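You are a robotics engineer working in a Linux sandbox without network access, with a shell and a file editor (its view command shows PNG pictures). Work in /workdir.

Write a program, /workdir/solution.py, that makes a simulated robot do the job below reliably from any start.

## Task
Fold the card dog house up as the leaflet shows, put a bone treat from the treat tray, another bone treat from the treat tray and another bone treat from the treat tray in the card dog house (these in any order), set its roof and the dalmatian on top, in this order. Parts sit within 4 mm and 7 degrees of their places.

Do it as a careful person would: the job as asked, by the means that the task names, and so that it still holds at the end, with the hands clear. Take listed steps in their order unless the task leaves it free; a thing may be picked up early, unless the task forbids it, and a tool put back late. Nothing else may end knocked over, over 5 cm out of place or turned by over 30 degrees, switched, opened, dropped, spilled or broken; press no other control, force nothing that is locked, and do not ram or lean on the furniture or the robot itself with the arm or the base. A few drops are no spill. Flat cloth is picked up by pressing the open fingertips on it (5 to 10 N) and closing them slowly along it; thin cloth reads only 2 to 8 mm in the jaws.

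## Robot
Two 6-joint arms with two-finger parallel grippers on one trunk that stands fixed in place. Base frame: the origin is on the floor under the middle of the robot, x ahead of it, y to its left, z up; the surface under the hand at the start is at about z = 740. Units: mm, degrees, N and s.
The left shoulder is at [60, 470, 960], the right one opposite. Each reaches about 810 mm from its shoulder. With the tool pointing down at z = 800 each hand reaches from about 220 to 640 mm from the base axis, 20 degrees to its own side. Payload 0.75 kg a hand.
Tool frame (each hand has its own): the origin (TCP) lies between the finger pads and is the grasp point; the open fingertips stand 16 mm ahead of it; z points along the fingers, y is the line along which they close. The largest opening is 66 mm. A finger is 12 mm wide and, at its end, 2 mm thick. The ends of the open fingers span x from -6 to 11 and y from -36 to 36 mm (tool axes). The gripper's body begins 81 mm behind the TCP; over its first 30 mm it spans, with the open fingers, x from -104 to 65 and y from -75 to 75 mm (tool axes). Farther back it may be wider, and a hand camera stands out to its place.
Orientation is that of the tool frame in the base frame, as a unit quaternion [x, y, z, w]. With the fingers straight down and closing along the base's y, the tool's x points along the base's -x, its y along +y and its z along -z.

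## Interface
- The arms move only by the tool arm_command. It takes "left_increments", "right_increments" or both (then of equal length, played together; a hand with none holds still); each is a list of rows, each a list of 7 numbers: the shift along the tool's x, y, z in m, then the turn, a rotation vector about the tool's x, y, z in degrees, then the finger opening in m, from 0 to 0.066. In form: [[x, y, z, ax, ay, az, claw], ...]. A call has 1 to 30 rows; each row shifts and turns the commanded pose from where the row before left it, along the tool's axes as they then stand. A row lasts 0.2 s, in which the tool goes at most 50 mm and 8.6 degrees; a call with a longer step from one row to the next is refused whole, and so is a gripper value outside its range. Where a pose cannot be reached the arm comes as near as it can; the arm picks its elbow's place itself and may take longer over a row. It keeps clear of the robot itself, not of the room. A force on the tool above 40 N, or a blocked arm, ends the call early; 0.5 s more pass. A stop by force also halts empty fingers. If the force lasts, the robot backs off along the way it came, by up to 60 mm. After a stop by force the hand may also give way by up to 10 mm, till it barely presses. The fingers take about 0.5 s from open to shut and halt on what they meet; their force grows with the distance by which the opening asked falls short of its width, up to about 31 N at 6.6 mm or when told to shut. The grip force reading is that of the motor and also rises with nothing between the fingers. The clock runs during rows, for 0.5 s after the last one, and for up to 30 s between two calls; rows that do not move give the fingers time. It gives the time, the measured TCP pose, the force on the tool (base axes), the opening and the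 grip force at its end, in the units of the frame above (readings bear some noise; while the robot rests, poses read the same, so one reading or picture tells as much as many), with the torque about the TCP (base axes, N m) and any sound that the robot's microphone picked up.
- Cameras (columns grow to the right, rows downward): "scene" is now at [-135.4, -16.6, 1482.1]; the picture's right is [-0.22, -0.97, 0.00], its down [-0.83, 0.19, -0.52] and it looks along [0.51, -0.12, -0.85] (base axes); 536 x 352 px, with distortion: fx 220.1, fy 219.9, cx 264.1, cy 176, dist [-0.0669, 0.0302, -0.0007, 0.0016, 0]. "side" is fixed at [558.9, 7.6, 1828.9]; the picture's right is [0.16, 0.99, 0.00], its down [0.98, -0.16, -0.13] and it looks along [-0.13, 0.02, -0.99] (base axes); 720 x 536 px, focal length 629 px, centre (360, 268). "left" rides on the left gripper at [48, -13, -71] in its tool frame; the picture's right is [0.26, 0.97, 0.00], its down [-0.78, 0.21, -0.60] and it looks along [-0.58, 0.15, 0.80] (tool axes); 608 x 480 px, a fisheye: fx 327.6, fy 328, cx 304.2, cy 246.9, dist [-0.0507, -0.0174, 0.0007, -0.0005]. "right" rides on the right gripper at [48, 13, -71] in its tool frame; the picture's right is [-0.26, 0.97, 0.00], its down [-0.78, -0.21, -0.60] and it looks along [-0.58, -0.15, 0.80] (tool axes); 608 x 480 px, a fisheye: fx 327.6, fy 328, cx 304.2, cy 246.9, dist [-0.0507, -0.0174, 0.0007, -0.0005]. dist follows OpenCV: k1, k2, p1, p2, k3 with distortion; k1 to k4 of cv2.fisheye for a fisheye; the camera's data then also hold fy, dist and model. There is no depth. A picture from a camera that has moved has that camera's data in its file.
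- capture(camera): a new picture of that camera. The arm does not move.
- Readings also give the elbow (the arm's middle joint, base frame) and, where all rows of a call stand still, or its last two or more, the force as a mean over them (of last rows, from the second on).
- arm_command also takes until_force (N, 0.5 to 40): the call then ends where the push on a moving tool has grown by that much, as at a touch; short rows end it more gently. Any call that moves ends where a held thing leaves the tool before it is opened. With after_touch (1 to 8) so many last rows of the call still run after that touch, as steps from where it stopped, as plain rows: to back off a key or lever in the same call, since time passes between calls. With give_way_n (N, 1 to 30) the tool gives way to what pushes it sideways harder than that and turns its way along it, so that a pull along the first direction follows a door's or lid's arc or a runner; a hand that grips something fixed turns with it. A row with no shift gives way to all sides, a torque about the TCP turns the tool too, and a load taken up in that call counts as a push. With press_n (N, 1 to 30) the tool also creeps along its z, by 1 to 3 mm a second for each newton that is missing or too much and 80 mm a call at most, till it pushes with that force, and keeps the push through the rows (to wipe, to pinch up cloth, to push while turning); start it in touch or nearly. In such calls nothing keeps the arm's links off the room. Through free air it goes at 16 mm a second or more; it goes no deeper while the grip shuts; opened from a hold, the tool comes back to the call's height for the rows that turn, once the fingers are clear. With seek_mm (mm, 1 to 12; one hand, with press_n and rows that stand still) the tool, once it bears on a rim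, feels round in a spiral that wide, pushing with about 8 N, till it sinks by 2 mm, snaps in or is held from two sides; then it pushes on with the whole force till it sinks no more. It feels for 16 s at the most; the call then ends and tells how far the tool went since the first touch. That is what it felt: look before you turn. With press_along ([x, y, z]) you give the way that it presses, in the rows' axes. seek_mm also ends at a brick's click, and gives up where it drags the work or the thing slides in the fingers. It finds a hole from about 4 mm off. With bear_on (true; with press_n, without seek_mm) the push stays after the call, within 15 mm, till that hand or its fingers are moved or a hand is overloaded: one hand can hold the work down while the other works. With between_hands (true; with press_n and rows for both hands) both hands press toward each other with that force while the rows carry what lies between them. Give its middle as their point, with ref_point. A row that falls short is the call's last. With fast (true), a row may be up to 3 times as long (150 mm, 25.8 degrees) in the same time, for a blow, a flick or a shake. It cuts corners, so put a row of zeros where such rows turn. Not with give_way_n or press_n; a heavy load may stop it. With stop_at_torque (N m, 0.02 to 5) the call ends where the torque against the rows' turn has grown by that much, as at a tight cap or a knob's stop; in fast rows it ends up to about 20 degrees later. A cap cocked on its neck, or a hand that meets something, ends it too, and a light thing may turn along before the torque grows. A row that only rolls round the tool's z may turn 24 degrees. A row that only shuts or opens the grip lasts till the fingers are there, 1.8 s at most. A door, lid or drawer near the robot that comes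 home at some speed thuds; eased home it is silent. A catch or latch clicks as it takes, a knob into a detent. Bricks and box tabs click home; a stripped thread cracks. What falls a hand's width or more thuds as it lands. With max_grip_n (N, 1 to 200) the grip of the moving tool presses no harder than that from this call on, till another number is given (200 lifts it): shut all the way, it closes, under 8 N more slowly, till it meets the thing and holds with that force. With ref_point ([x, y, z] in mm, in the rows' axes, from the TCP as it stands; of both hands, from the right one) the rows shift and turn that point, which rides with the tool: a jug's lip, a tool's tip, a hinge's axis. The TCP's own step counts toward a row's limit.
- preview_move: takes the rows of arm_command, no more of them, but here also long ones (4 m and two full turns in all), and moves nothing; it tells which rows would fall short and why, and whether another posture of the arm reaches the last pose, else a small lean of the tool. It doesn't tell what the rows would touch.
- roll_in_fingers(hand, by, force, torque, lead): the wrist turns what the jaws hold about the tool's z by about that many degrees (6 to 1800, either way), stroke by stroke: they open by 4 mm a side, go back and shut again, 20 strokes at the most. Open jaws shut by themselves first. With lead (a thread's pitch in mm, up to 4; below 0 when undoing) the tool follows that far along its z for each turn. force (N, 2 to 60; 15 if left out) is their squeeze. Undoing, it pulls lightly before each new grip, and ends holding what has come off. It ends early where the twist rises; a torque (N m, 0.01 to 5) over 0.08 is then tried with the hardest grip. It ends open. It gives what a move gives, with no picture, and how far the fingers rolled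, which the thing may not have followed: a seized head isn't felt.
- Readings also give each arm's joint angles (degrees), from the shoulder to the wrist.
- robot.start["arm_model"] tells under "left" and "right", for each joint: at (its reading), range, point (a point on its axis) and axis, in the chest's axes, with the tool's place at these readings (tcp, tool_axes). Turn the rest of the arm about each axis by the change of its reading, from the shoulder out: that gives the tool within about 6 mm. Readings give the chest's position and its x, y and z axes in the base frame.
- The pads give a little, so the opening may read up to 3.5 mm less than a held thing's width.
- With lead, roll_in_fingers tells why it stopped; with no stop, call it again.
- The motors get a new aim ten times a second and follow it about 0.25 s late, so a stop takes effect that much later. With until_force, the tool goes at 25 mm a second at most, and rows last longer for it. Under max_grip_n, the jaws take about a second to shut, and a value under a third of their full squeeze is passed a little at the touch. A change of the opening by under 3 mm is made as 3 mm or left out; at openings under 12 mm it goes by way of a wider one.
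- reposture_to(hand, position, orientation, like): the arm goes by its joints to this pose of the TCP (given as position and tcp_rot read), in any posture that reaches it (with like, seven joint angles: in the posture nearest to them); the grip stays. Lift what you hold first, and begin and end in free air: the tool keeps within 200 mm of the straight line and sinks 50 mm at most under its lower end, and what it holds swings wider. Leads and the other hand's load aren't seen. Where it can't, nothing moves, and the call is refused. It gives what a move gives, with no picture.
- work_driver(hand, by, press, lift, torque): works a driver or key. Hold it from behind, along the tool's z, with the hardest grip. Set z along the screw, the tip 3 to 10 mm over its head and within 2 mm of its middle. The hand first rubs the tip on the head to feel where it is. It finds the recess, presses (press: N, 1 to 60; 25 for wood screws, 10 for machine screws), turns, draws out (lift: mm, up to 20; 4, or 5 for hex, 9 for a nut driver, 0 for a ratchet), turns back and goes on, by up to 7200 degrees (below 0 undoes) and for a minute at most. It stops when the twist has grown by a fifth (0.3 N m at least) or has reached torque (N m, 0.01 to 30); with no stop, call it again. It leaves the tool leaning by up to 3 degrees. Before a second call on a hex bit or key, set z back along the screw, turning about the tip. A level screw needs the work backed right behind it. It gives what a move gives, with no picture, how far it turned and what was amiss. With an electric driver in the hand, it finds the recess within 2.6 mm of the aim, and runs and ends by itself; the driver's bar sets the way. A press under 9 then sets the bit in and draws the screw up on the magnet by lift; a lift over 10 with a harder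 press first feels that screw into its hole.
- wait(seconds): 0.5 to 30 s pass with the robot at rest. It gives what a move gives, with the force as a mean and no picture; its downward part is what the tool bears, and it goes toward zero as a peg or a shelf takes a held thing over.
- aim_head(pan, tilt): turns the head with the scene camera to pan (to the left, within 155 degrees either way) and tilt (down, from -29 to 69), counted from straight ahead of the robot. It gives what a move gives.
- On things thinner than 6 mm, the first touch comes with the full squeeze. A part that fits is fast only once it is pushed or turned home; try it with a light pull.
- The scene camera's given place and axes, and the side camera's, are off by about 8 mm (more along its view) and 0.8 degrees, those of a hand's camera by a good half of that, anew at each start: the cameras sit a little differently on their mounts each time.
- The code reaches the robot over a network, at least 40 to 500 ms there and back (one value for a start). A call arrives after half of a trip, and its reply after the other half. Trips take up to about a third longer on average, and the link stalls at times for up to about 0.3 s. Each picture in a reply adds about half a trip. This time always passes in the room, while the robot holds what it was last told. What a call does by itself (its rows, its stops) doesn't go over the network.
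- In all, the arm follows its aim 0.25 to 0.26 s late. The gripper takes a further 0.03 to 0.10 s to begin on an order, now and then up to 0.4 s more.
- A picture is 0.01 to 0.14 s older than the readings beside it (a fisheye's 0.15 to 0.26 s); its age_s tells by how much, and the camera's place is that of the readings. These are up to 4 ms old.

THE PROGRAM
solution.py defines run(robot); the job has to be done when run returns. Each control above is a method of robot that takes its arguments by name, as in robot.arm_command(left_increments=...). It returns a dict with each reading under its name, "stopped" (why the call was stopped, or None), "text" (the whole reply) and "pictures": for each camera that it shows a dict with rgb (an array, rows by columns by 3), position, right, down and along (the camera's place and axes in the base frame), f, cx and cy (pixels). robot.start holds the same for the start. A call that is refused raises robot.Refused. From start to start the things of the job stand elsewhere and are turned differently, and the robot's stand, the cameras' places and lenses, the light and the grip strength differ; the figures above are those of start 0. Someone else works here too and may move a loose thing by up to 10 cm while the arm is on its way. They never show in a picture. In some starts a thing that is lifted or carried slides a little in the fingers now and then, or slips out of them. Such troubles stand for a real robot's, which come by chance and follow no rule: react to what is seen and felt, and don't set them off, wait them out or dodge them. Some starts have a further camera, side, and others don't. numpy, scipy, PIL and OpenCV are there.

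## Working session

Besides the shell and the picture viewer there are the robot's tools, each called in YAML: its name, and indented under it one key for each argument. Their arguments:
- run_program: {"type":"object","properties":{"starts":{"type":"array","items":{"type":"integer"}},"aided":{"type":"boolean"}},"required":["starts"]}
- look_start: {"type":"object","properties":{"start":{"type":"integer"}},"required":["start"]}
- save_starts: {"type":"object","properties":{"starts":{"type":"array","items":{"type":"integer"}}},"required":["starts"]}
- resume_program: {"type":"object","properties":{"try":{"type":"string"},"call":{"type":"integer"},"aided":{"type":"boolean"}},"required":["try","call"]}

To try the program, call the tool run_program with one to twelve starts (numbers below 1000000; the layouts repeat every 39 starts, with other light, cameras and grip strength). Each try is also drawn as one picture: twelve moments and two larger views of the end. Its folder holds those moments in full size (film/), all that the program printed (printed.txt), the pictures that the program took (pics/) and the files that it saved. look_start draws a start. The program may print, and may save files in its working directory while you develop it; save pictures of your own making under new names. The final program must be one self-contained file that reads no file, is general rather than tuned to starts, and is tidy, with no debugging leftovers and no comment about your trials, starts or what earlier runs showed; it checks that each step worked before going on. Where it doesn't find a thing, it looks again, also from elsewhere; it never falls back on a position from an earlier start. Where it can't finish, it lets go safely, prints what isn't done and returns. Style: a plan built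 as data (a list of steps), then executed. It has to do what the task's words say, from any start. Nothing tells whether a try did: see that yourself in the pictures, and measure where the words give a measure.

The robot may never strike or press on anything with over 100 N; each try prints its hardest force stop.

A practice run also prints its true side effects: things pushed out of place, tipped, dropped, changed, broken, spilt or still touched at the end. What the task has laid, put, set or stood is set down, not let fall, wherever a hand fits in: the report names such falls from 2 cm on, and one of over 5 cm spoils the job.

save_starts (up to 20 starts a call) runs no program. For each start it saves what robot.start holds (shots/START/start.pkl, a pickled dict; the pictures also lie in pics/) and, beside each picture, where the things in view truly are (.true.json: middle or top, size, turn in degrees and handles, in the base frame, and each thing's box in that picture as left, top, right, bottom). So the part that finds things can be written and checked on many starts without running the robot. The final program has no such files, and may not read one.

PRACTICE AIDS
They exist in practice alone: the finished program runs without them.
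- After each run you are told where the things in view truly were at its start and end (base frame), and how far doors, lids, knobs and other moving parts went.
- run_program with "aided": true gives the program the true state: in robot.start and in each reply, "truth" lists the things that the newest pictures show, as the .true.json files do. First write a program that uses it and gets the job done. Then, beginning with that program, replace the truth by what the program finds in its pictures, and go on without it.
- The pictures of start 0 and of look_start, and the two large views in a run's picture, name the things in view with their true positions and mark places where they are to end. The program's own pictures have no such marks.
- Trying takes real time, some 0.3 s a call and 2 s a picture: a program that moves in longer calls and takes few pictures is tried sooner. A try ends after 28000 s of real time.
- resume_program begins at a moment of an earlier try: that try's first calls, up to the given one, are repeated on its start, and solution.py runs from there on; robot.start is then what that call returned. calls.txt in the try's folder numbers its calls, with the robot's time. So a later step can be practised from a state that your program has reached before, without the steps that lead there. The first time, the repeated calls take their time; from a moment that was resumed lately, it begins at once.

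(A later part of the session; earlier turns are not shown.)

```bash
cd /workdir; cat src/g_parts.py src/h_bench.py src/i_shift.py
```

```text
# ---------------------------------------------------------------- the loose parts

def blobs(camera, material, level, centre, reach, cell):
    """Patches of a material on a level: their poses (x along the patch), lengths and widths, the largest first."""
    axis = np.arange(-reach, reach + 1, cell)
    points = np.stack([*np.meshgrid(centre[0] + axis, centre[1] + axis), np.full((len(axis),) * 2, level)], -1)
    count, labels, stats, _ = cv2.connectedComponentsWithStats((camera.read(material, points) > 0.5).astype(np.uint8))
    found = []
    for label in 1 + np.argsort(-stats[1:count, cv2.CC_STAT_AREA]):
        patch = points[labels == label]
        if len(patch) * cell ** 2 > 300:
            spread, axes = np.linalg.eigh(np.cov(patch[:, :2].T))
            found.append((Frame(patch.mean(0), rz(atan2(axes[1, 1], axes[0, 1]))), *np.sqrt(12 * spread[::-1])))
    return found


class Part:
    """A thing that stands in the room or rides in a hand."""

    def __init__(self, belief):
        self.belief = belief
        self.put(Frame(), np.ones(6))

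    def put(self, pose, sigma):
        self.arm, self.base = None, pose
        self.belief.set(self.name, np.zeros(6), sigma)

    def pinched(self, arm, grip):
        """From now on the part lies flat between the fingers that were sent to this pose in its frame."""
        off = (self.pose @ grip).inv() @ arm.pose
        self.arm, self.base = arm, (grip @ Frame(off.p * (1, 0, 1), ry(rotvec(off.R)[1]))).inv()
        self.belief.set(self.name, np.zeros(6), [2, 0.3, 2, 0.5, 3, 0.5])

    def released(self):
        self.put(self.pose, [2, 2, 2, 2, 2, 2])

    def stray(self, reach, turn):
        """The spread of the pose after a slide in the fingers or a shift on the table."""
        return vec(reach / 2, 0, reach / 2, 0, turn / 2, 0) if self.arm else vec(reach / 2, reach / 2, 3, 3, 3, turn / 2)

    @property
    def blocks(self):
        return [self.name] + (self.arm.blocks if self.arm else [])

    @property
    def in_hand(self):
        return Frame().nudged(self.belief[self.name]) @ self.base

    @property
    def pose(self):
        return self.arm.pose @ self.in_hand if self.arm else self.base.nudged(self.belief[self.name])

    def hand_for(self, pose):
        return pose @ self.in_hand.inv()


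ROOF_SLOPE, ROOF_SPAN, ROOF_END = 33.9, 99.0, 60.7


def roof_edges():
    """Points on the rim of the roof's red faces: place, tangent, outward direction and the face's normal."""
    rows = []
    for s in ENDS:
        down, normal = vec(s * cos(ROOF_SLOPE), 0, -sin(ROOF_SLOPE)), vec(s * sin(ROOF_SLOPE), 0, cos(ROOF_SLOPE))
        along = vec(0, 1, 0)
        rows += [(ROOF_SPAN * down + y * along, along, down, normal) for y in np.linspace(-55, 55, 20)]
        rows += [(u * down + e * ROOF_END * along, down, e * along, normal) for e in ENDS for u in np.linspace(5, 92, 18)]
    return np.array(rows).transpose(1, 0, 2)


class Roof(Part):
    """Its origin is on the middle of the ridge, which runs along y."""

    name, spans = "roof", (16, 10, 6, 4, 3)
    corners = box_corners(80, 60, 0) - np.abs(box_corners(55, 0, 0))[:, ::-1]
    rim, tangent, out, normal = roof_edges()

    def facing(self, pose, eye):
        return np.sum(unit(pose.inv()(eye) - self.rim) * self.normal, 1) > 0.15

    def match(self, camera, span):
        pose = self.pose
        uv, n = camera.across(pose(self.rim), self.tangent @ pose.R.T, self.out @ pose.R.T)
        steps, lines = scan(uv, n, span)
        beyond = lines + 2.5 * n[:, None]
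        lit = np.maximum(sample(camera.layer("mat"), beyond), sample(camera.layer("red"), beyond) > 60)
        offset, strength = summit(-slope(camera.layer("warmth"), lines) * sample(camera.layer("roof"), lines - 3 * n[:, None]) * lit, steps)
        good = (strength > 7) & self.facing(pose, camera.pose.p) & camera.shows(pose(self.rim))
        return lambda: self.pose(self.rim[good]), (uv + n * offset[:, None])[good], n[good]

    def judge(self, camera, margin):
        def score(R, places):
            seen = self.facing(Frame(self.pose.p, R), camera.pose.p)
            inside, outside = ((self.rim + d * self.out)[seen] @ R.T + places for d in (-margin, margin))
            return (camera.read("roof", inside) * (1 - camera.read("roof", outside))).sum(1) / (seen.sum() + 1)
        return score

    def guess(self, camera, reach, turn):
        step = max(reach / 8, 3)
        return search(self.pose, self.judge(camera, step + 2), reach, step, np.arange(-turn, turn + 1, 5))[1]

    def borne_out(self, camera):
        inside, outside = (self.pose((self.rim + d * self.out)[self.facing(self.pose, camera.pose.p)]) for d in (-3, 3))
        red, beyond = camera.read("roof", inside), camera.read("roof", outside)
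        other = np.max([camera.read(name, inside) for name in ("mat", "card", "brown", "pale")], 0)
        return np.sum(red * (1 - beyond)) / (np.sum(np.maximum(red, other)) + 10)


def upright(points):
    return np.array([(x, 0, z) for x, z in points], float)


class Dog(Part):
    """A flat card in its x-z plane, with the head toward x; its origin is in its middle."""

    name, spans = "dog", (4, 3, 2)
    corners = box_corners(30, 0, 40)
    spots = upright([(-18.4, 9), (-12.4, 10.4), (-4.6, 9.2), (2.4, 11.4), (-24.4, 4.4), (-11.2, 4.4), (1.8, 4.4), (8.4, 6.8),
                     (-18, 1), (-4.8, 2.2), (8.6, 0.2), (14.2, 1.8), (-23.8, -2.8), (-9.6, -3), (-2.2, -3.4), (-16, -6.2),
                     (4.2, -5.6), (12.2, 39), (12.8, 26.4)])
    colours = {"pale": upright([*itertools.product(range(-22, 15, 7), (-12, -7, 0, 7)), *itertools.product((7, 18), (24, 31, 36))]),
               "mat": upright((x, -34) for x in range(-26, 27, 4)),
               "roof": upright([(9, 15), (12, 14), (14, 13), (14, 11), (17, 14), (19, 15)])}

    def face(self, camera, points):
        """The points on the face that the camera sees."""
        return points + vec(0, np.sign(self.pose.inv()(camera.pose.p)[1]) * CARD / 2, 0)

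    def match(self, camera, span):
        spots = self.face(camera, self.spots)
        steps = np.arange(-min(span, 4), min(span, 4) + 0.1, 0.25)
        pixels = camera.project(self.pose(spots))[:, None] + np.stack(np.meshgrid(steps, steps), -1).reshape(-1, 2)
        darkness = sample(camera.layer("spots"), pixels)
        seen = pixels[np.arange(len(spots)), darkness.argmax(1)]
        good = (darkness.max(1) > 0.12) & (np.abs(seen - pixels.mean(1)).max(1) < steps[-1])
        return lambda: self.pose(np.repeat(spots[good], 2, 0)), np.repeat(seen[good], 2, 0), np.tile(np.eye(2), (good.sum(), 1))

    def guess(self, camera, reach, turn):
        edgewise = self.pose.p[2] > TABLE + 120 or self.arm

        def by_colour(R, places):
            return sum(camera.read(name, points @ R.T + places).mean(1) for name, points in self.colours.items())

        def by_spots(R, places):
            return np.clip(camera.read("spots", self.spots @ R.T + places), -0.2, 0.3).mean(1) + by_colour(R, places) / 12
        pose, plane = self.pose, self.pose.R[:, [2, 0, 1]] if edgewise else np.eye(3)
        if reach > 16:
            pose = search(pose, by_colour, reach, 4, np.arange(-turn, turn + 1, 8), plane=plane)[1]
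        return search(pose, by_spots, min(reach, 16), 1, np.arange(-min(turn, 24), min(turn, 24) + 1, 3), plane=plane)[1]

    def borne_out(self, camera):
        return np.mean(camera.read("spots", self.pose(self.face(camera, self.spots))) > 0.12)


# ---------------------------------------------------------------- the workbench

TRAVEL = TABLE + 145
DOWN = aim(-UP, [-1, 0, 0])
OTHER = {"left": "right", "right": "left"}
Load = collections.namedtuple("Load", "name origin depth least")    # where it was taken, how low it hangs, its least width


class Bench(Body):
    """The robot with what it knows of the things on the table."""

    def __init__(self, robot):
        super().__init__(robot)
        self.belief.set("head", np.zeros(6), [7, 7, 10, 0.7, 0.7, 0.7])
        self.house, self.roof, self.dog = House(self.belief), Roof(self.belief), Dog(self.belief)
        self.plan, self.clear_height, self.loads, self.free_place = None, TRAVEL, {}, None

    def play(self, tracks, **options):
        try:
            super().play(tracks, **options)
        finally:
            lost = [self.loads.pop(hand).name for hand in list(self.loads) if self.arms[hand].width < self.loads[hand].least]
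        if lost:
            raise Stopped(f"the {lost[0]} is not between the fingers")

    def view(self, name):
        return View(self.picture(name), self.arms.get(name))

    def over(self, hand, pose):
        """The pose above a given one at which the hand travels, drawn in if that is out of reach."""
        height = self.clear_height + (self.loads[hand].depth if hand in self.loads else 0)
        pose = pose.shifted(max(height - lowest(hand, pose), 0) * UP)
        inward = unit((shoulder(hand) - pose.p) * (1, 1, 0))
        return pose.shifted(1.1 * np.clip(self.arms[hand].joints_for(pose)[1] - REACH, 0, 60) * inward)

    def rise(self, *hands):
        arms = [arm for arm in map(self.arms.get, hands) if self.over(arm.hand, arm.target).p[2] > arm.target.p[2] + 5]
        if any(arm.push.any() for arm in arms):
            self.move(speed=5, **{arm.hand: Goal(arm.target.shifted(6 * UP)) for arm in arms})
        if arms:
            self.move(**{arm.hand: self.over(arm.hand, arm.target) for arm in arms})

    def travel(self, **goals):
        self.rise(*goals)
        self.swing(**{hand: Goal(self.over(hand, goal.pose), goal.opening) for hand, goal in goals.items()})

    def park(self, *hands):
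        goals = {hand: Goal(Frame([250, 400 * SIDE[hand], 1010], DOWN)) for hand in hands}
        goals = {hand: goal for hand, goal in goals.items() if np.linalg.norm(goal.pose.p - self.arms[hand].target.p) > 25}
        if goals:
            self.travel(**goals)

    def grasp(self, hand, load, part=None, grip=None):
        """Goes down on a thing, shuts the fingers on it and lifts it."""
        above = load.origin @ Frame([0, 0, -12])
        self.move(free=True, **{hand: above})
        self.settle(hand, above, 1.2)
        self.move(speed=6, **{hand: load.origin})
        self.move(rest=3, **{hand: Goal(load.origin, 0)})
        self.loads[hand] = load
        if part:
            part.pinched(self.arms[hand], grip)
        self.move(speed=8, **{hand: load.origin.shifted(24 * UP)})

    def put_back(self, hand):
        origin = self.loads[hand].origin
        self.travel(**{hand: Goal(origin)})
        self.move(free=True, **{hand: origin.shifted(24 * UP)})
        self.settle(hand, origin.shifted(20 * UP))
        self.move(speed=4, **{hand: origin})
        self.let_go(hand)

    def let_go(self, hand, opening=36):
        arm = self.arms[hand]
        if arm.push.any():
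            self.move(rest=1, **{hand: Goal(arm.target)})
        self.move(rest=2, **{hand: Goal(arm.target, opening)})
        self.loads.pop(hand, None)
        self.rise(hand)

    def reachable(self, hand, poses):
        """The first of these poses that lies well inside the arm's range, or else the one that comes nearest."""
        return max(poses, key=lambda pose: min(self.arms[hand].margin(pose), 12))

    def relocate(self, view, reach, step, turns, lifts=(0,)):
        """Looks for the house around its last place; returns how well the picture bears out what was found."""
        _, guess = self.house.find(view.posed(self.belief), reach, step, turns, lifts)
        self.belief.loosen("house", [reach / 2, reach / 2, np.ptp(turns) / 4])
        fit(self.belief, view, self.house, (10, 6, 4, 3) if view.arm else (4, 3), guess)
        return self.house.borne_out(view.posed(self.belief))

    def overview(self):
        self.park(*SIDE)
        return self.view("scene").posed(self.belief)

    def survey(self):
        """Finds the house and maps the table with the head's camera."""
        self.park(*SIDE)
        for _ in range(2):
            view, before = self.view("scene"), self.belief.copy()
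            for reach, turn in ((40, 18), (130, 48), (300, 90)):
                self.belief.adopt(before)
                if self.belief.sigma("house")[0] < 2 * reach and self.relocate(view, reach, 10, np.arange(-turn, turn + 1, 6)) > 0.6:
                    self.plan = Plan(view.posed(self.belief), self.house)
                    return view.posed(self.belief)
            self.belief.adopt(before)
            self.take(self.robot.aim_head(pan=np.clip(self.house.place[1] / 12, -20, 20), tilt=58))
            self.belief.set("head", np.zeros(6), [7, 7, 10, 0.7, 0.7, 0.7])
        raise Stopped("the card house is not to be seen")

    def look(self, hand, unrest=1.0):
        """Refines the house's pose and the arm's error with a picture from the hand; returns the view."""
        view, place = self.view(hand), self.house.place
        self.belief.loosen("house", unrest * vec(2, 2, 1.2))
        self.belief.loosen("folds", unrest * 0.7 * (np.abs(self.belief["folds"]) > 5) * (not self.house.finished))
        before, doubt = self.belief.copy(), self.belief.sigma("house")[0] + self.belief.sigma(view.blocks[0])[0] * 10
        fit(self.belief, view, self.house)
        quality, direct = self.house.borne_out(view.posed(self.belief)), self.belief.copy()
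        if quality < 0.75:
            self.belief.adopt(before)
            other = self.relocate(view, 42, 6, np.arange(-12, 13, 4), (-12, 0, 12))
            if other < quality + 0.1:
                self.belief.adopt(direct)
            quality = max(quality, other)
        if quality < 0.45 or np.linalg.norm((self.house.place - place)[:2]) > 20 + 2 * doubt:
            self.belief.adopt(before)
            raise Stopped("the house is not where it was")
        return view

    def spot(self, view, part, reach=0, turn=0):
        """Refines a part's pose with a picture, searching around it if need be; says whether it was seen."""
        before, best = self.belief.copy(), (0.6, None)
        for wide in (False, True) if reach else (False,):
            guess = part.guess(view.posed(self.belief), reach, turn) if wide else None
            if wide:
                self.belief.loosen(part.name, part.stray(reach, turn))
            fit(self.belief, view, part, part.spans, guess)
            quality = part.borne_out(view.posed(self.belief))
            if quality > best[0]:
                best = (quality + 0.05, self.belief.copy())
            self.belief.adopt(before)
            if quality > 0.8:
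                break
        if best[1]:
            self.belief.adopt(best[1])
        return bool(best[1])

    def approach(self, hand, frame, hover, near=None, tolerance=0.8):
        """Takes a hand down to goals in a frame that follows the house, looking on the way."""
        self.travel(**{hand: hover.within(frame())})
        self.look(hand)
        self.move(free=True, **{hand: hover.within(frame())})
        if near:
            self.look(hand)
            if np.linalg.norm(near.pose.p - hover.pose.p) > 15:
                self.move(free=True, **{hand: near.within(frame())})
            self.settle(hand, near.within(frame()).pose, tolerance)


# ---------------------------------------------------------------- moving the house about

MAT_FRICTION = 0.3
STAND_EDGE = 205.0


def ways_to(start, goal):
    """The ways from one place (x, y, yaw) to another: straight over, then round either way."""
    turn = wrap(goal[2] - start[2])
    for turn in [turn] if abs(turn) < 150 else [turn, turn - 360 * np.sign(turn)]:
        over = np.linspace(start, [*goal[:2], start[2]], int(np.linalg.norm(goal[:2] - start[:2]) / 15) + 2)
        yield np.vstack([over, np.linspace(over[-1], over[-1] + [0, 0, turn], int(abs(turn) / 9) + 2)[1:]])


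def best_way(ways, holds, merit):
    """The hold that gets farthest along one of the ways; merit(hold, place) is below zero where it can't be kept."""
    best = (0, None, None)
    for way in ways:
        for hold in holds:
            merits = list(itertools.takewhile(lambda m: m >= 0, (merit(hold, place) for place in way)))
            score = len(merits) / len(way) + 0.1 * min(merits) if len(merits) > 1 else 0
            if score > best[0]:
                best = (score, hold, way[:len(merits)])
    if best[1] is None:
        raise Stopped("the house is out of reach")
    return best[1:]


def steer(bench, goal, press=6):
    """Slides and turns the flat blank with the shut fingers of both hands pressed on it."""
    house = bench.house

    def fingertips(hold, place):
        azimuth, radius, leans = hold
        spoke = rz(azimuth + place[2] - house.place[2]) @ vec(radius, 0, 0)
        return {hand: touch(on_table(*place).p + SIDE[hand] * spoke + UP, rx(-SIDE[hand] * lean) @ DOWN, 0)
                for hand, lean in zip(SIDE, leans)}

    def merit(hold, place):
        poses = {hand: g.pose for hand, g in fingertips(hold, place).items()}
        margin = min(bench.arms[hand].margin(pose) for hand, pose in poses.items())
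        if margin < 3 or min(pose.p[0] for pose in poses.values()) < max(STAND_EDGE + 30, bench.plan.edge + 5):
            return -1
        balls = [hand_balls(hand, pose, 0) for hand, pose in poses.items()]
        apart = gap_between(*balls)
        clear = min(map(bench.plan.gap, balls))
        return -1 if apart < 22 else min(margin / 20, 1) / 4 + np.clip(clear / 50 + 0.5, 0, 1) - sum(hold[2]) / 1000 + 0.1

    holds = itertools.product(range(30, 151, 10), (98, 84), ((6, 4), (6, 20), (20, 4), (20, 20), (6, 32)))
    hold, way = best_way(ways_to(house.place, goal), list(holds), merit)
    bench.travel(**fingertips(hold, house.place))
    for hand in SIDE:
        bench.look(hand)
    way += np.linspace(house.place - way[0], np.zeros(3), len(way))
    stages = [fingertips(hold, place) for place in way]
    bench.move(free=True, **{hand: g.shifted(8 * UP) for hand, g in stages[0].items()})
    bench.move(speed=4, rest=1, **{hand: Goal(g.pose, 0, -press * UP) for hand, g in stages[0].items()})
    track = {hand: [Goal(b[hand].pose, 0, press * (MAT_FRICTION * unit(b[hand].pose.p - a[hand].pose.p) - UP))
                    for a, b in zip(stages, stages[1:])] for hand in SIDE}
    try:
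        bench.move(speed=8, rest=2, **track)
        short = {hand: (goals[-1].pose(TIP) - bench.arms[hand].pose(TIP)) * (1, 1, 0) for hand, goals in track.items()}
        if 5 < max(map(np.linalg.norm, short.values())) < 30:
            bench.move(speed=4, rest=2, **{hand: track[hand][-1].shifted(short[hand]) for hand in SIDE})
    finally:
        left, right = (arm.pose(TIP) for arm in bench.arms.values())
        yaw = way[0][2] + atan2(*(left - right)[1::-1]) - hold[0]
        house.put(on_table(*(left + right)[:2] / 2, yaw), [10, 10, 8])
    bench.move(rest=1, **{hand: Goal(Frame(arm.pose.p, arm.target.R).shifted(4 * UP)) for hand, arm in bench.arms.items()})


def carry(bench, goal):
    """Slides and turns the house, holding it by the peak of a standing gable."""
    house = bench.house

    def grip(hold):
        _, end, flip, lean = hold
        axes = aim([sin(lean), -end * cos(lean), 0], [flip, 0, 0])
        return house.pose.inv() @ house.panel("gable", end) @ Frame(vec(0, end * (GABLE_APEX - 14), 0), axes)

    def merit(hold, place):
        margin = bench.arms[hold[0]].margin(on_table(*place) @ grips[hold])
        return -1 if margin < 4 else min(margin / 20, 1) / 2 + 0.5 - abs(hold[3]) / 50

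    standing = [end for end in ENDS if house.fold("gable", end) > 60]
    free = [hand for hand in SIDE if hand not in bench.loads]
    grips = {hold: grip(hold) for hold in itertools.product(free, standing, ENDS, (0, -20, 20))}
    hold, way = best_way(ways_to(house.place, goal), list(grips), merit)
    hand, arm = hold[0], bench.arms[hold[0]]
    bench.park(OTHER[hand])
    bench.travel(**{hand: Goal(house.pose @ grips[hold], 40)})
    bench.look(hand)
    way += np.linspace(house.place - way[0], np.zeros(3), len(way))
    held = grip(hold)
    bench.move(free=True, **{hand: house.pose @ held})
    bench.move(rest=2, **{hand: Goal(arm.target, 0)})
    poses = [(on_table(*place) @ held).shifted(3 * UP) for place in way]
    try:
        bench.move(speed=15, rest=1, **{hand: poses + [poses[-1].shifted(-3 * UP)]})
    finally:
        house.put(arm.pose @ held.inv(), [6, 6, 4])
    bench.let_go(hand, 40)


def bring(bench, choose, tolerance=(14, 14, 5)):
    """Takes the house to the place (x, y, yaw) that choose() names after each survey."""
    for _ in range(7):
        bench.survey()
        goal = choose()
        miss = goal - bench.house.place
        if np.all(np.abs([*miss[:2], wrap(miss[2])]) < tolerance):
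            return
        (carry if max(bench.house.fold("gable", end) for end in ENDS) > 60 else steer)(bench, goal)
    raise Stopped("the house can't be brought into place")
```

```bash
cd /workdir; cat src/j_fold.py src/z_plan.py
```

```text
# ---------------------------------------------------------------- folding
# The left hand folds while the right one holds the card. Goals are given in a flap's frame:
# the house's frame turned so that its y points out along that flap, toward the left hand.

FLAP_TURN = {("gable", 1): 0, ("gable", -1): 180, ("outer", 1): -90, ("outer", -1): 90}
FLAP_YAW = {"gable": 10, "outer": 0}
SWEEP = 186.0
GABLE_NIP, WALL_NIP = 6.0, 3.0
GABLE_UPRIGHT, EAR_SQUARE = 83.0, 72.0
WALL_CHAIN = ("outer", "top", "inner")


def leaning(lean, yaw=0):
    return rz(yaw) @ rx(-lean) @ DOWN


HOLD_POINT = vec(-112, -18, 1)
FLAT_HOLDS = [touch(HOLD_POINT, rx(aside) @ ry(-back) @ rz(yaw) @ DOWN, 10)
              for yaw, back, aside in ((-30, 20, 0), (-30, 10, 0), (-60, 10, 10), (-90, 0, 10))]


def gable_hold(x):
    return Goal(Frame([x, -38, 68], aim([0, sin(30), -cos(30)], [0, 1, 0])), 36)


def gable_stroke(angle, radius=None, out=0, up=0, nip=0, down=0):
    """The outer fingertip on the gable's sloping edge, and later behind its face, with the gable at this angle."""
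    def at(angles, values):
        return np.interp(angle, angles, values)
    radius, yaw = radius or at([40, 75], [96.4, 84]), at([0, 40, 90], [-34, -28, 0])
    point = vec(at([60, 100], [10, 0]), GABLE_HINGE + radius * cos(angle) + at([40, 90], [0, 1]) * sin(angle),
                radius * sin(angle) + at([30, 90], [-1, 1]) * abs(cos(angle)))
    push = nip * unit(HOLD_POINT - point) - down * UP
    return touch(point + out * rz(yaw)[:, 1] + up * UP, leaning(at([0, 30, 70], [5, 18, 36]), yaw), at([100, 135], [50, 24]), 1, push)


def ear_stroke(end, angle):
    """The shut fingers behind the ear of the gable at this end of the flap's x, with the ear at this angle."""
    point = vec(end * GABLE_HINGE, EAR_HINGE - 7, 22) + rz(end * angle) @ vec(12 * end, 36, 0)
    return touch(point, aim([0, -sin(25), -cos(25)], [0, -1, 0]), 0)


def wall_stroke(y, z, lean, opening=60, finger=1, nip=0, down=0):
    return touch([0, y, z], leaning(lean), opening, finger, [0, -nip, -down])


def inner_face(outer, bend, depth):
    """A point (y, z) just off the inner wall's back, this far from its hinge."""
    def along(angle):
        return vec(cos(angle), sin(angle))
    return (vec(WALL_HINGE, 0) + (TOP_HINGE - WALL_HINGE) * along(outer) + (INNER_HINGE - TOP_HINGE) * along(outer + bend / 2)
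            + depth * along(outer + bend) + 2 * along(outer + bend - 90))


def wall_pinch(z, opening):
    return wall_stroke(WALL_HINGE + 1.5, z, 0, opening)


FOLDING_POSES = ([("gable", "right", FLAT_HOLDS[1])] + [("gable", "left", gable_stroke(a)) for a in (0, 90, 158)]
                 + [("outer", "right", gable_hold(GABLE_HINGE)), ("outer", "left", wall_pinch(5, 36))]
                 + [("outer", "left", wall_stroke(y, z, lean)) for y, z, lean in ((WALL_END, 0, 5), (150, 45, 40))]
                 + [("outer", "left", ear_stroke(end, a)) for end in ENDS for a in (-30, 150)])


def best_spot(bench, radius, yaws, poses):
    """The place with free room of this radius around it where the hands reach these poses in the house's frame."""
    spots = np.stack(np.meshgrid(np.arange(320, 481, 8.0), np.arange(-120, 201, 8.0)), -1).reshape(-1, 2)
    spots = np.vstack([bench.house.place[:2], spots])
    merits = (np.minimum(bench.plan.room(spots) - radius, 14) + np.minimum(spots[:, 0] - bench.plan.edge - 0.62 * radius, 0) / 2
              - np.linalg.norm(spots - (390, 15), axis=1) / 25 - np.linalg.norm(spots - spots[0], axis=1) / 15)
    best = (-np.inf, None)
    for k in np.argsort(-merits):
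        if merits[k] < best[0]:
            break
        margin = min(bench.arms[hand].margin(on_table(*spots[k], yaws[kind]) @ goal.pose) for kind, hand, goal in poses)
        best = max(best, (merits[k] + 6 * min(margin - 4, 0), k))
    return spots[best[1]]


def present(bench, flap):
    """Turns a flap toward the left hand; returns the function that gives the flap's frame."""
    bring(bench, lambda: np.r_[best_spot(bench, SWEEP, FLAP_YAW, FOLDING_POSES), FLAP_YAW[flap[0]] - FLAP_TURN[flap]])
    return lambda: bench.house.pose @ Frame(R=rz(FLAP_TURN[flap]))


def stroke(bench, frame, goals, **pace):
    """Moves the left hand while the right one leans against its push."""
    holder, goals = bench.arms["right"], [goal.within(frame) for goal in goals]
    holding = [Goal(holder.target, None, holder.push[2] * UP - 0.5 * goal.push * (1, 1, 0)) for goal in goals]
    bench.move(left=goals, right=holding, **pace)


def inspect(bench, frame, goal, hinges, choices):
    """Measures some folds with a picture from the left hand."""
    house = bench.house
    bench.travel(left=goal.within(frame()))
    view = bench.view("left")
    house.measure(view.posed(bench.belief), hinges, choices)
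    house.set_folds({hinge: house.fold(*hinge) for hinge in hinges}, 10)
    bench.belief.loosen("house", [5, 5, 3])
    fit(bench.belief, view, house)
    house.measure(view.posed(bench.belief), hinges, choices)
    if house.borne_out(view.posed(bench.belief)) < 0.6:
        bench.relocate(view, 42, 6, np.arange(-16, 17, 4))
        house.measure(view.posed(bench.belief), hinges, choices)
    return [house.fold(*hinge) for hinge in hinges]


def hold_flat(bench, frame):
    margins = [min(bench.arms["right"].margin(frame() @ hold.pose), 8) for hold in FLAT_HOLDS]
    hold = FLAT_HOLDS[np.argmax(margins)]
    bench.approach("right", frame, hold.shifted(16 * UP), hold.shifted(5 * UP), 1.5)
    bench.move(rest=1, right=Goal(hold.pose, None, -12 * UP).within(frame()))


def came_up(camera, frame, radius):
    """Whether the mat shows where a flap lay, this far out."""
    patch = frame([(x, radius + y, 0) for x in range(-30, 31, 6) for y in range(-15, 16, 6)])
    return camera.read("mat", patch).sum() > camera.read("card", patch).sum()


def lift_gable(bench, frame, hinge):
    """Lifts a flat gable by its edge until the fingertip is behind it."""
    for _ in range(6):
        bench.approach("left", frame, gable_stroke(0, out=7, up=16), gable_stroke(0, out=4, up=6))
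        bench.move(speed=2, rest=1, left=gable_stroke(0, out=3, up=-0.5, down=3).within(frame()))
        way = [gable_stroke(a, nip=GABLE_NIP * np.interp(a, [25, 55], [1, 0])) for a in (0.6, 1.2, 1.8, 2.4, 3, *range(6, 61, 6))]
        stroke(bench, frame(), [gable_stroke(0, nip=GABLE_NIP, down=2)] * 3 + way, speed=3.5)
        camera = bench.view("left").posed(bench.belief)
        if came_up(camera, frame(), 119):
            return
        bench.house.measure(camera, [hinge], np.arange(0, 32, 2))
    raise Stopped("the gable doesn't come up")


def inspect_gable(bench, frame, end):
    angle, = inspect(bench, frame, touch([30, 85, 190], leaning(8), 66), [("gable", end)], np.arange(0, 125, 1.5))
    bench.house.set_folds({("ear", sx, end): -13 * min(angle / 90, 1) ** 3 for sx in ENDS}, 6)
    return angle


def mind_gable(bench, end):
    """Finds how far a gable stands after a stroke that was cut short."""
    inspect_gable(bench, present(bench, ("gable", end)), end)


def raise_gable(bench, end):
    """Bends a gable over so far that it springs back to upright."""
    house, hinge, bend = bench.house, ("gable", end), 153
    if house.fold(*hinge) > GABLE_UPRIGHT:
        return
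    frame = present(bench, hinge)
    hold_flat(bench, frame)
    for _ in range(5):
        first = house.fold(*hinge) - 14
        if first < 10:
            lift_gable(bench, frame, hinge)
            first = 60
        else:
            bench.approach("left", frame, gable_stroke(first, 130))
            bench.move(speed=15, left=gable_stroke(first, 88).within(frame()))
        over = [gable_stroke(a, np.interp(a, [40, 75], [88, 84])).within(frame()) for a in np.linspace(first, bend, 14)]
        bench.move(speed=7, left=over[1:])
        bench.wait(14)
        back = [gable_stroke(a) for a in np.linspace(bend, 74, 8)] + [gable_stroke(74, 125)]
        bench.move(speed=9, left=[goal.within(frame()) for goal in back])
        angle = inspect_gable(bench, frame, end)
        if angle > GABLE_UPRIGHT:
            return bench.rise("right")
        if angle > 65:
            bend = min(bend + (90 - angle) * 1.3, 166)
    raise Stopped("the gable doesn't stay up")


def hold_gable(bench, frame, end):
    goal = gable_hold(end * GABLE_HINGE)
    bench.approach("right", frame, goal.shifted(35 * UP), goal, 1.2)
    pose = bench.arms["right"].target
    bench.move(rest=2, right=Goal(pose, 0))
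    bench.move(rest=1, right=Goal(pose, 0, -10 * UP))


def fold_ear(bench, frame, side, end):
    """Bends one ear in so far that it springs back to square, while the right hand holds its gable."""
    hinge, bend = ("ear", side, -side * end), 145
    for _ in range(4):
        if bench.house.fold(*hinge) > EAR_SQUARE:
            return
        hold_gable(bench, frame, end)
        first = bench.house.fold(*hinge) - 20
        bench.approach("left", frame, ear_stroke(end, first))
        bench.move(speed=5, left=[ear_stroke(end, a).within(frame()) for a in np.linspace(first, bend, 18)])
        bench.wait(10)
        bench.move(speed=7, left=[ear_stroke(end, a).within(frame()) for a in np.linspace(bend, 62, 9)])
        bench.rise("left")
        bench.let_go("right")
        overview = touch([0, 95, 150], aim([0, -sin(10), -cos(10)], [0, -1, 0]), 66)
        angle, = inspect(bench, frame, overview, [hinge], np.arange(-20, 140, 2))
        if angle > 55:
            bend = min(bend + 85 - angle, 162)
    if bench.house.fold(*hinge) <= EAR_SQUARE:
        raise Stopped("an ear doesn't stay in")


def fold_ears(bench, side):
    frame = present(bench, ("outer", side))
    for end in (1, -1):
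        fold_ear(bench, frame, side, end)


def lift_wall(bench, frame):
    """Lifts a wall by the edge of its inner panel until the outer fingertip is under it."""
    length = WALL_END - INNER_HINGE
    for _ in range(6):
        bench.approach("left", frame, wall_stroke(WALL_END + 7, 14, 5), wall_stroke(WALL_END + 3.5, 5, 5))
        bench.move(speed=2, rest=1, left=wall_stroke(WALL_END + 2.5, -1.5, 5, down=3).within(frame()))
        way = [wall_stroke(WALL_END, -1, 5, nip=WALL_NIP, down=1)] * 2 + [wall_stroke(WALL_END - 0.5, z, 5, nip=WALL_NIP) for z in (0, 1, 2)]
        way += [wall_stroke(INNER_HINGE + (length - 0.8) * cos(a), length * sin(a), np.interp(a, [0, 40], [5, 25]),
                            nip=WALL_NIP * np.interp(a, [15, 40], [1, 0.2])) for a in np.linspace(4, 45, 9)]
        way += [wall_stroke(*inner_face(*state), lean) for *state, lean in ((8, 50, 45, 32), (20, 50, 38, 38), (32, 50, 33, 40), (44, 52, 31, 40))]
        stroke(bench, frame(), way, speed=5)
        if came_up(bench.view("left").posed(bench.belief), frame(), 150):
            return
        bench.rise("left")
    raise Stopped("the wall doesn't come up")


def squeeze(bench, goals, **pace):
    """Moves the left hand on through goals even where the card gives way between its fingers."""
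    for goal in goals:
        try:
            bench.move(left=goal, **pace)
        except Stopped as stop:
            if "left the tool" not in str(stop):
                raise
            bench.move(left=goal[-1], **pace)


def roll_wall(bench, frame):
    """Stands the lifted wall up, rolls its inner panel over the ears and pinches it shut at the foot."""
    y, z = inner_face(90, 70, 18)
    way = [wall_stroke(*inner_face(*state), 40) for state in ((58, 45, 30), (72, 42, 29), (82, 44, 27), (88, 52, 24), (90, 62, 21))]
    way += [wall_stroke(y, z, 40, opening) for opening in np.linspace(60, 14, 10)]
    way += [wall_stroke(y, z, lean, 14) for lean in np.linspace(36, 0, 10)]
    way += [wall_stroke(y - 14, z, 0, opening, -1) for opening in np.linspace(14, 54, 11)]
    way += [wall_stroke(y - 12, 39, 0, opening, -1) for opening in np.linspace(54, 37, 6)]
    way += [wall_pinch(20, 36), wall_pinch(4, 36)]
    bench.move(speed=4.5, rest=1, left=[goal.within(frame) for goal in way])
    closing = [[Goal(wall_pinch(4, max(opening, 7)).pose, opening).within(frame) for opening in part] for part in ((32, 28, 24, 20, 16, 12, 8), (0,))]
    squeeze(bench, closing, speed=3, rest=3)


def seat_wall(bench, frame):
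    """Presses on the wall's top, over its two tabs."""
    press = touch([0, 66.5, 53], aim(-UP, [0, -1, 0]), 50)
    bench.approach("left", frame, press.shifted(19 * UP), press.shifted(6 * UP))
    bench.move(speed=2, rest=4, left=[Goal(press.pose, None, -force * UP).within(frame()) for force in (3, 9)])
    bench.rise("left")


def fold_wall(bench, side, clicks):
    """Raises a wall, rolls it over the ears and presses its tabs home, which makes this many clicks in all."""
    frame = present(bench, ("outer", side))
    hold_gable(bench, frame, -1)
    lift_wall(bench, frame)
    roll_wall(bench, frame())
    bench.let_go("left", 24)
    bench.house.set_folds({(part, side): 90 for part in WALL_CHAIN}, 1.5)
    bench.house.set_folds({("ear", side, end): 90 for end in ENDS}, 0.5)
    seat_wall(bench, frame)
    bench.let_go("right")
    if bench.clicks < clicks:
        raise Stopped("the wall's tabs didn't click")


# ---------------------------------------------------------------- the plan

def get_ready(bench):
    """Finds where the hands' cameras sit, and the blank."""
    bench.swing(**{hand: Goal(arm.target, 66) for hand, arm in bench.arms.items()})
    for hand, arm in bench.arms.items():
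        arm.mount, _ = find_mount(bench.picture(hand), hand, arm.width)
    bench.take(bench.robot.aim_head(pan=0, tilt=54))
    bench.survey()
    yaw = wrap(bench.house.place[2] - FLAP_YAW["gable"], 180) + FLAP_YAW["gable"]
    bench.house.put(on_table(*bench.house.place[:2], yaw), [12, 12, 2])


Step = collections.namedtuple("Step", "title action details recover", defaults=((), None))
STEPS = [
    Step("find the flat house", get_ready),
    Step("raise the first gable", raise_gable, (1,), lambda bench: mind_gable(bench, 1)),
    Step("raise the second gable", raise_gable, (-1,), lambda bench: mind_gable(bench, -1)),
    Step("fold the ears of one side in", fold_ears, (1,)),
    Step("fold the ears of the other side in", fold_ears, (-1,)),
    Step("raise one wall and lock it over its ears", fold_wall, (-1, 2)),
    Step("raise the other wall and lock it over its ears", fold_wall, (1, 4)),
    Step("set the house between the hands and find its door", find_door),
    Step("put the first treat in", put_treat, (1,), set_house),
    Step("put the second treat in", put_treat, (2,), set_house),
    Step("put the third treat in", put_treat, (3,), set_house),
    Step("set the roof on", put_roof, (), mind_house),
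    Step("set the dalmatian on top", put_dog, (), follow_roof),
]
ATTEMPTS = 5


def draw_back(bench, keep_loads=True):
    """Takes both hands clear of the work."""
    for hand, arm in bench.arms.items():
        try:
            if hand not in bench.loads:
                bench.let_go(hand, max(arm.width, 24))
            elif keep_loads:
                bench.rise(hand)
            else:
                bench.put_back(hand)
        except (Stopped, bench.robot.Refused) as stop:
            print(f"Drawing the {hand} hand back: {stop}")


def carry_out(bench, step):
    for attempt in range(ATTEMPTS):
        try:
            if attempt and step.recover:
                step.recover(bench)
            step.action(bench, *step.details)
            return True
        except (Stopped, bench.robot.Refused) as stop:
            print(f"Trying to {step.title}: {stop}")
            draw_back(bench)
    return False


def run(robot):
    bench = Bench(robot)
    for number, step in enumerate(STEPS):
        if not carry_out(bench, step):
            draw_back(bench, keep_loads=False)
            print("Not done: " + "; ".join(step.title for step in STEPS[number:]))
            return
    bench.park(*SIDE)
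    print("All steps are done.")
```

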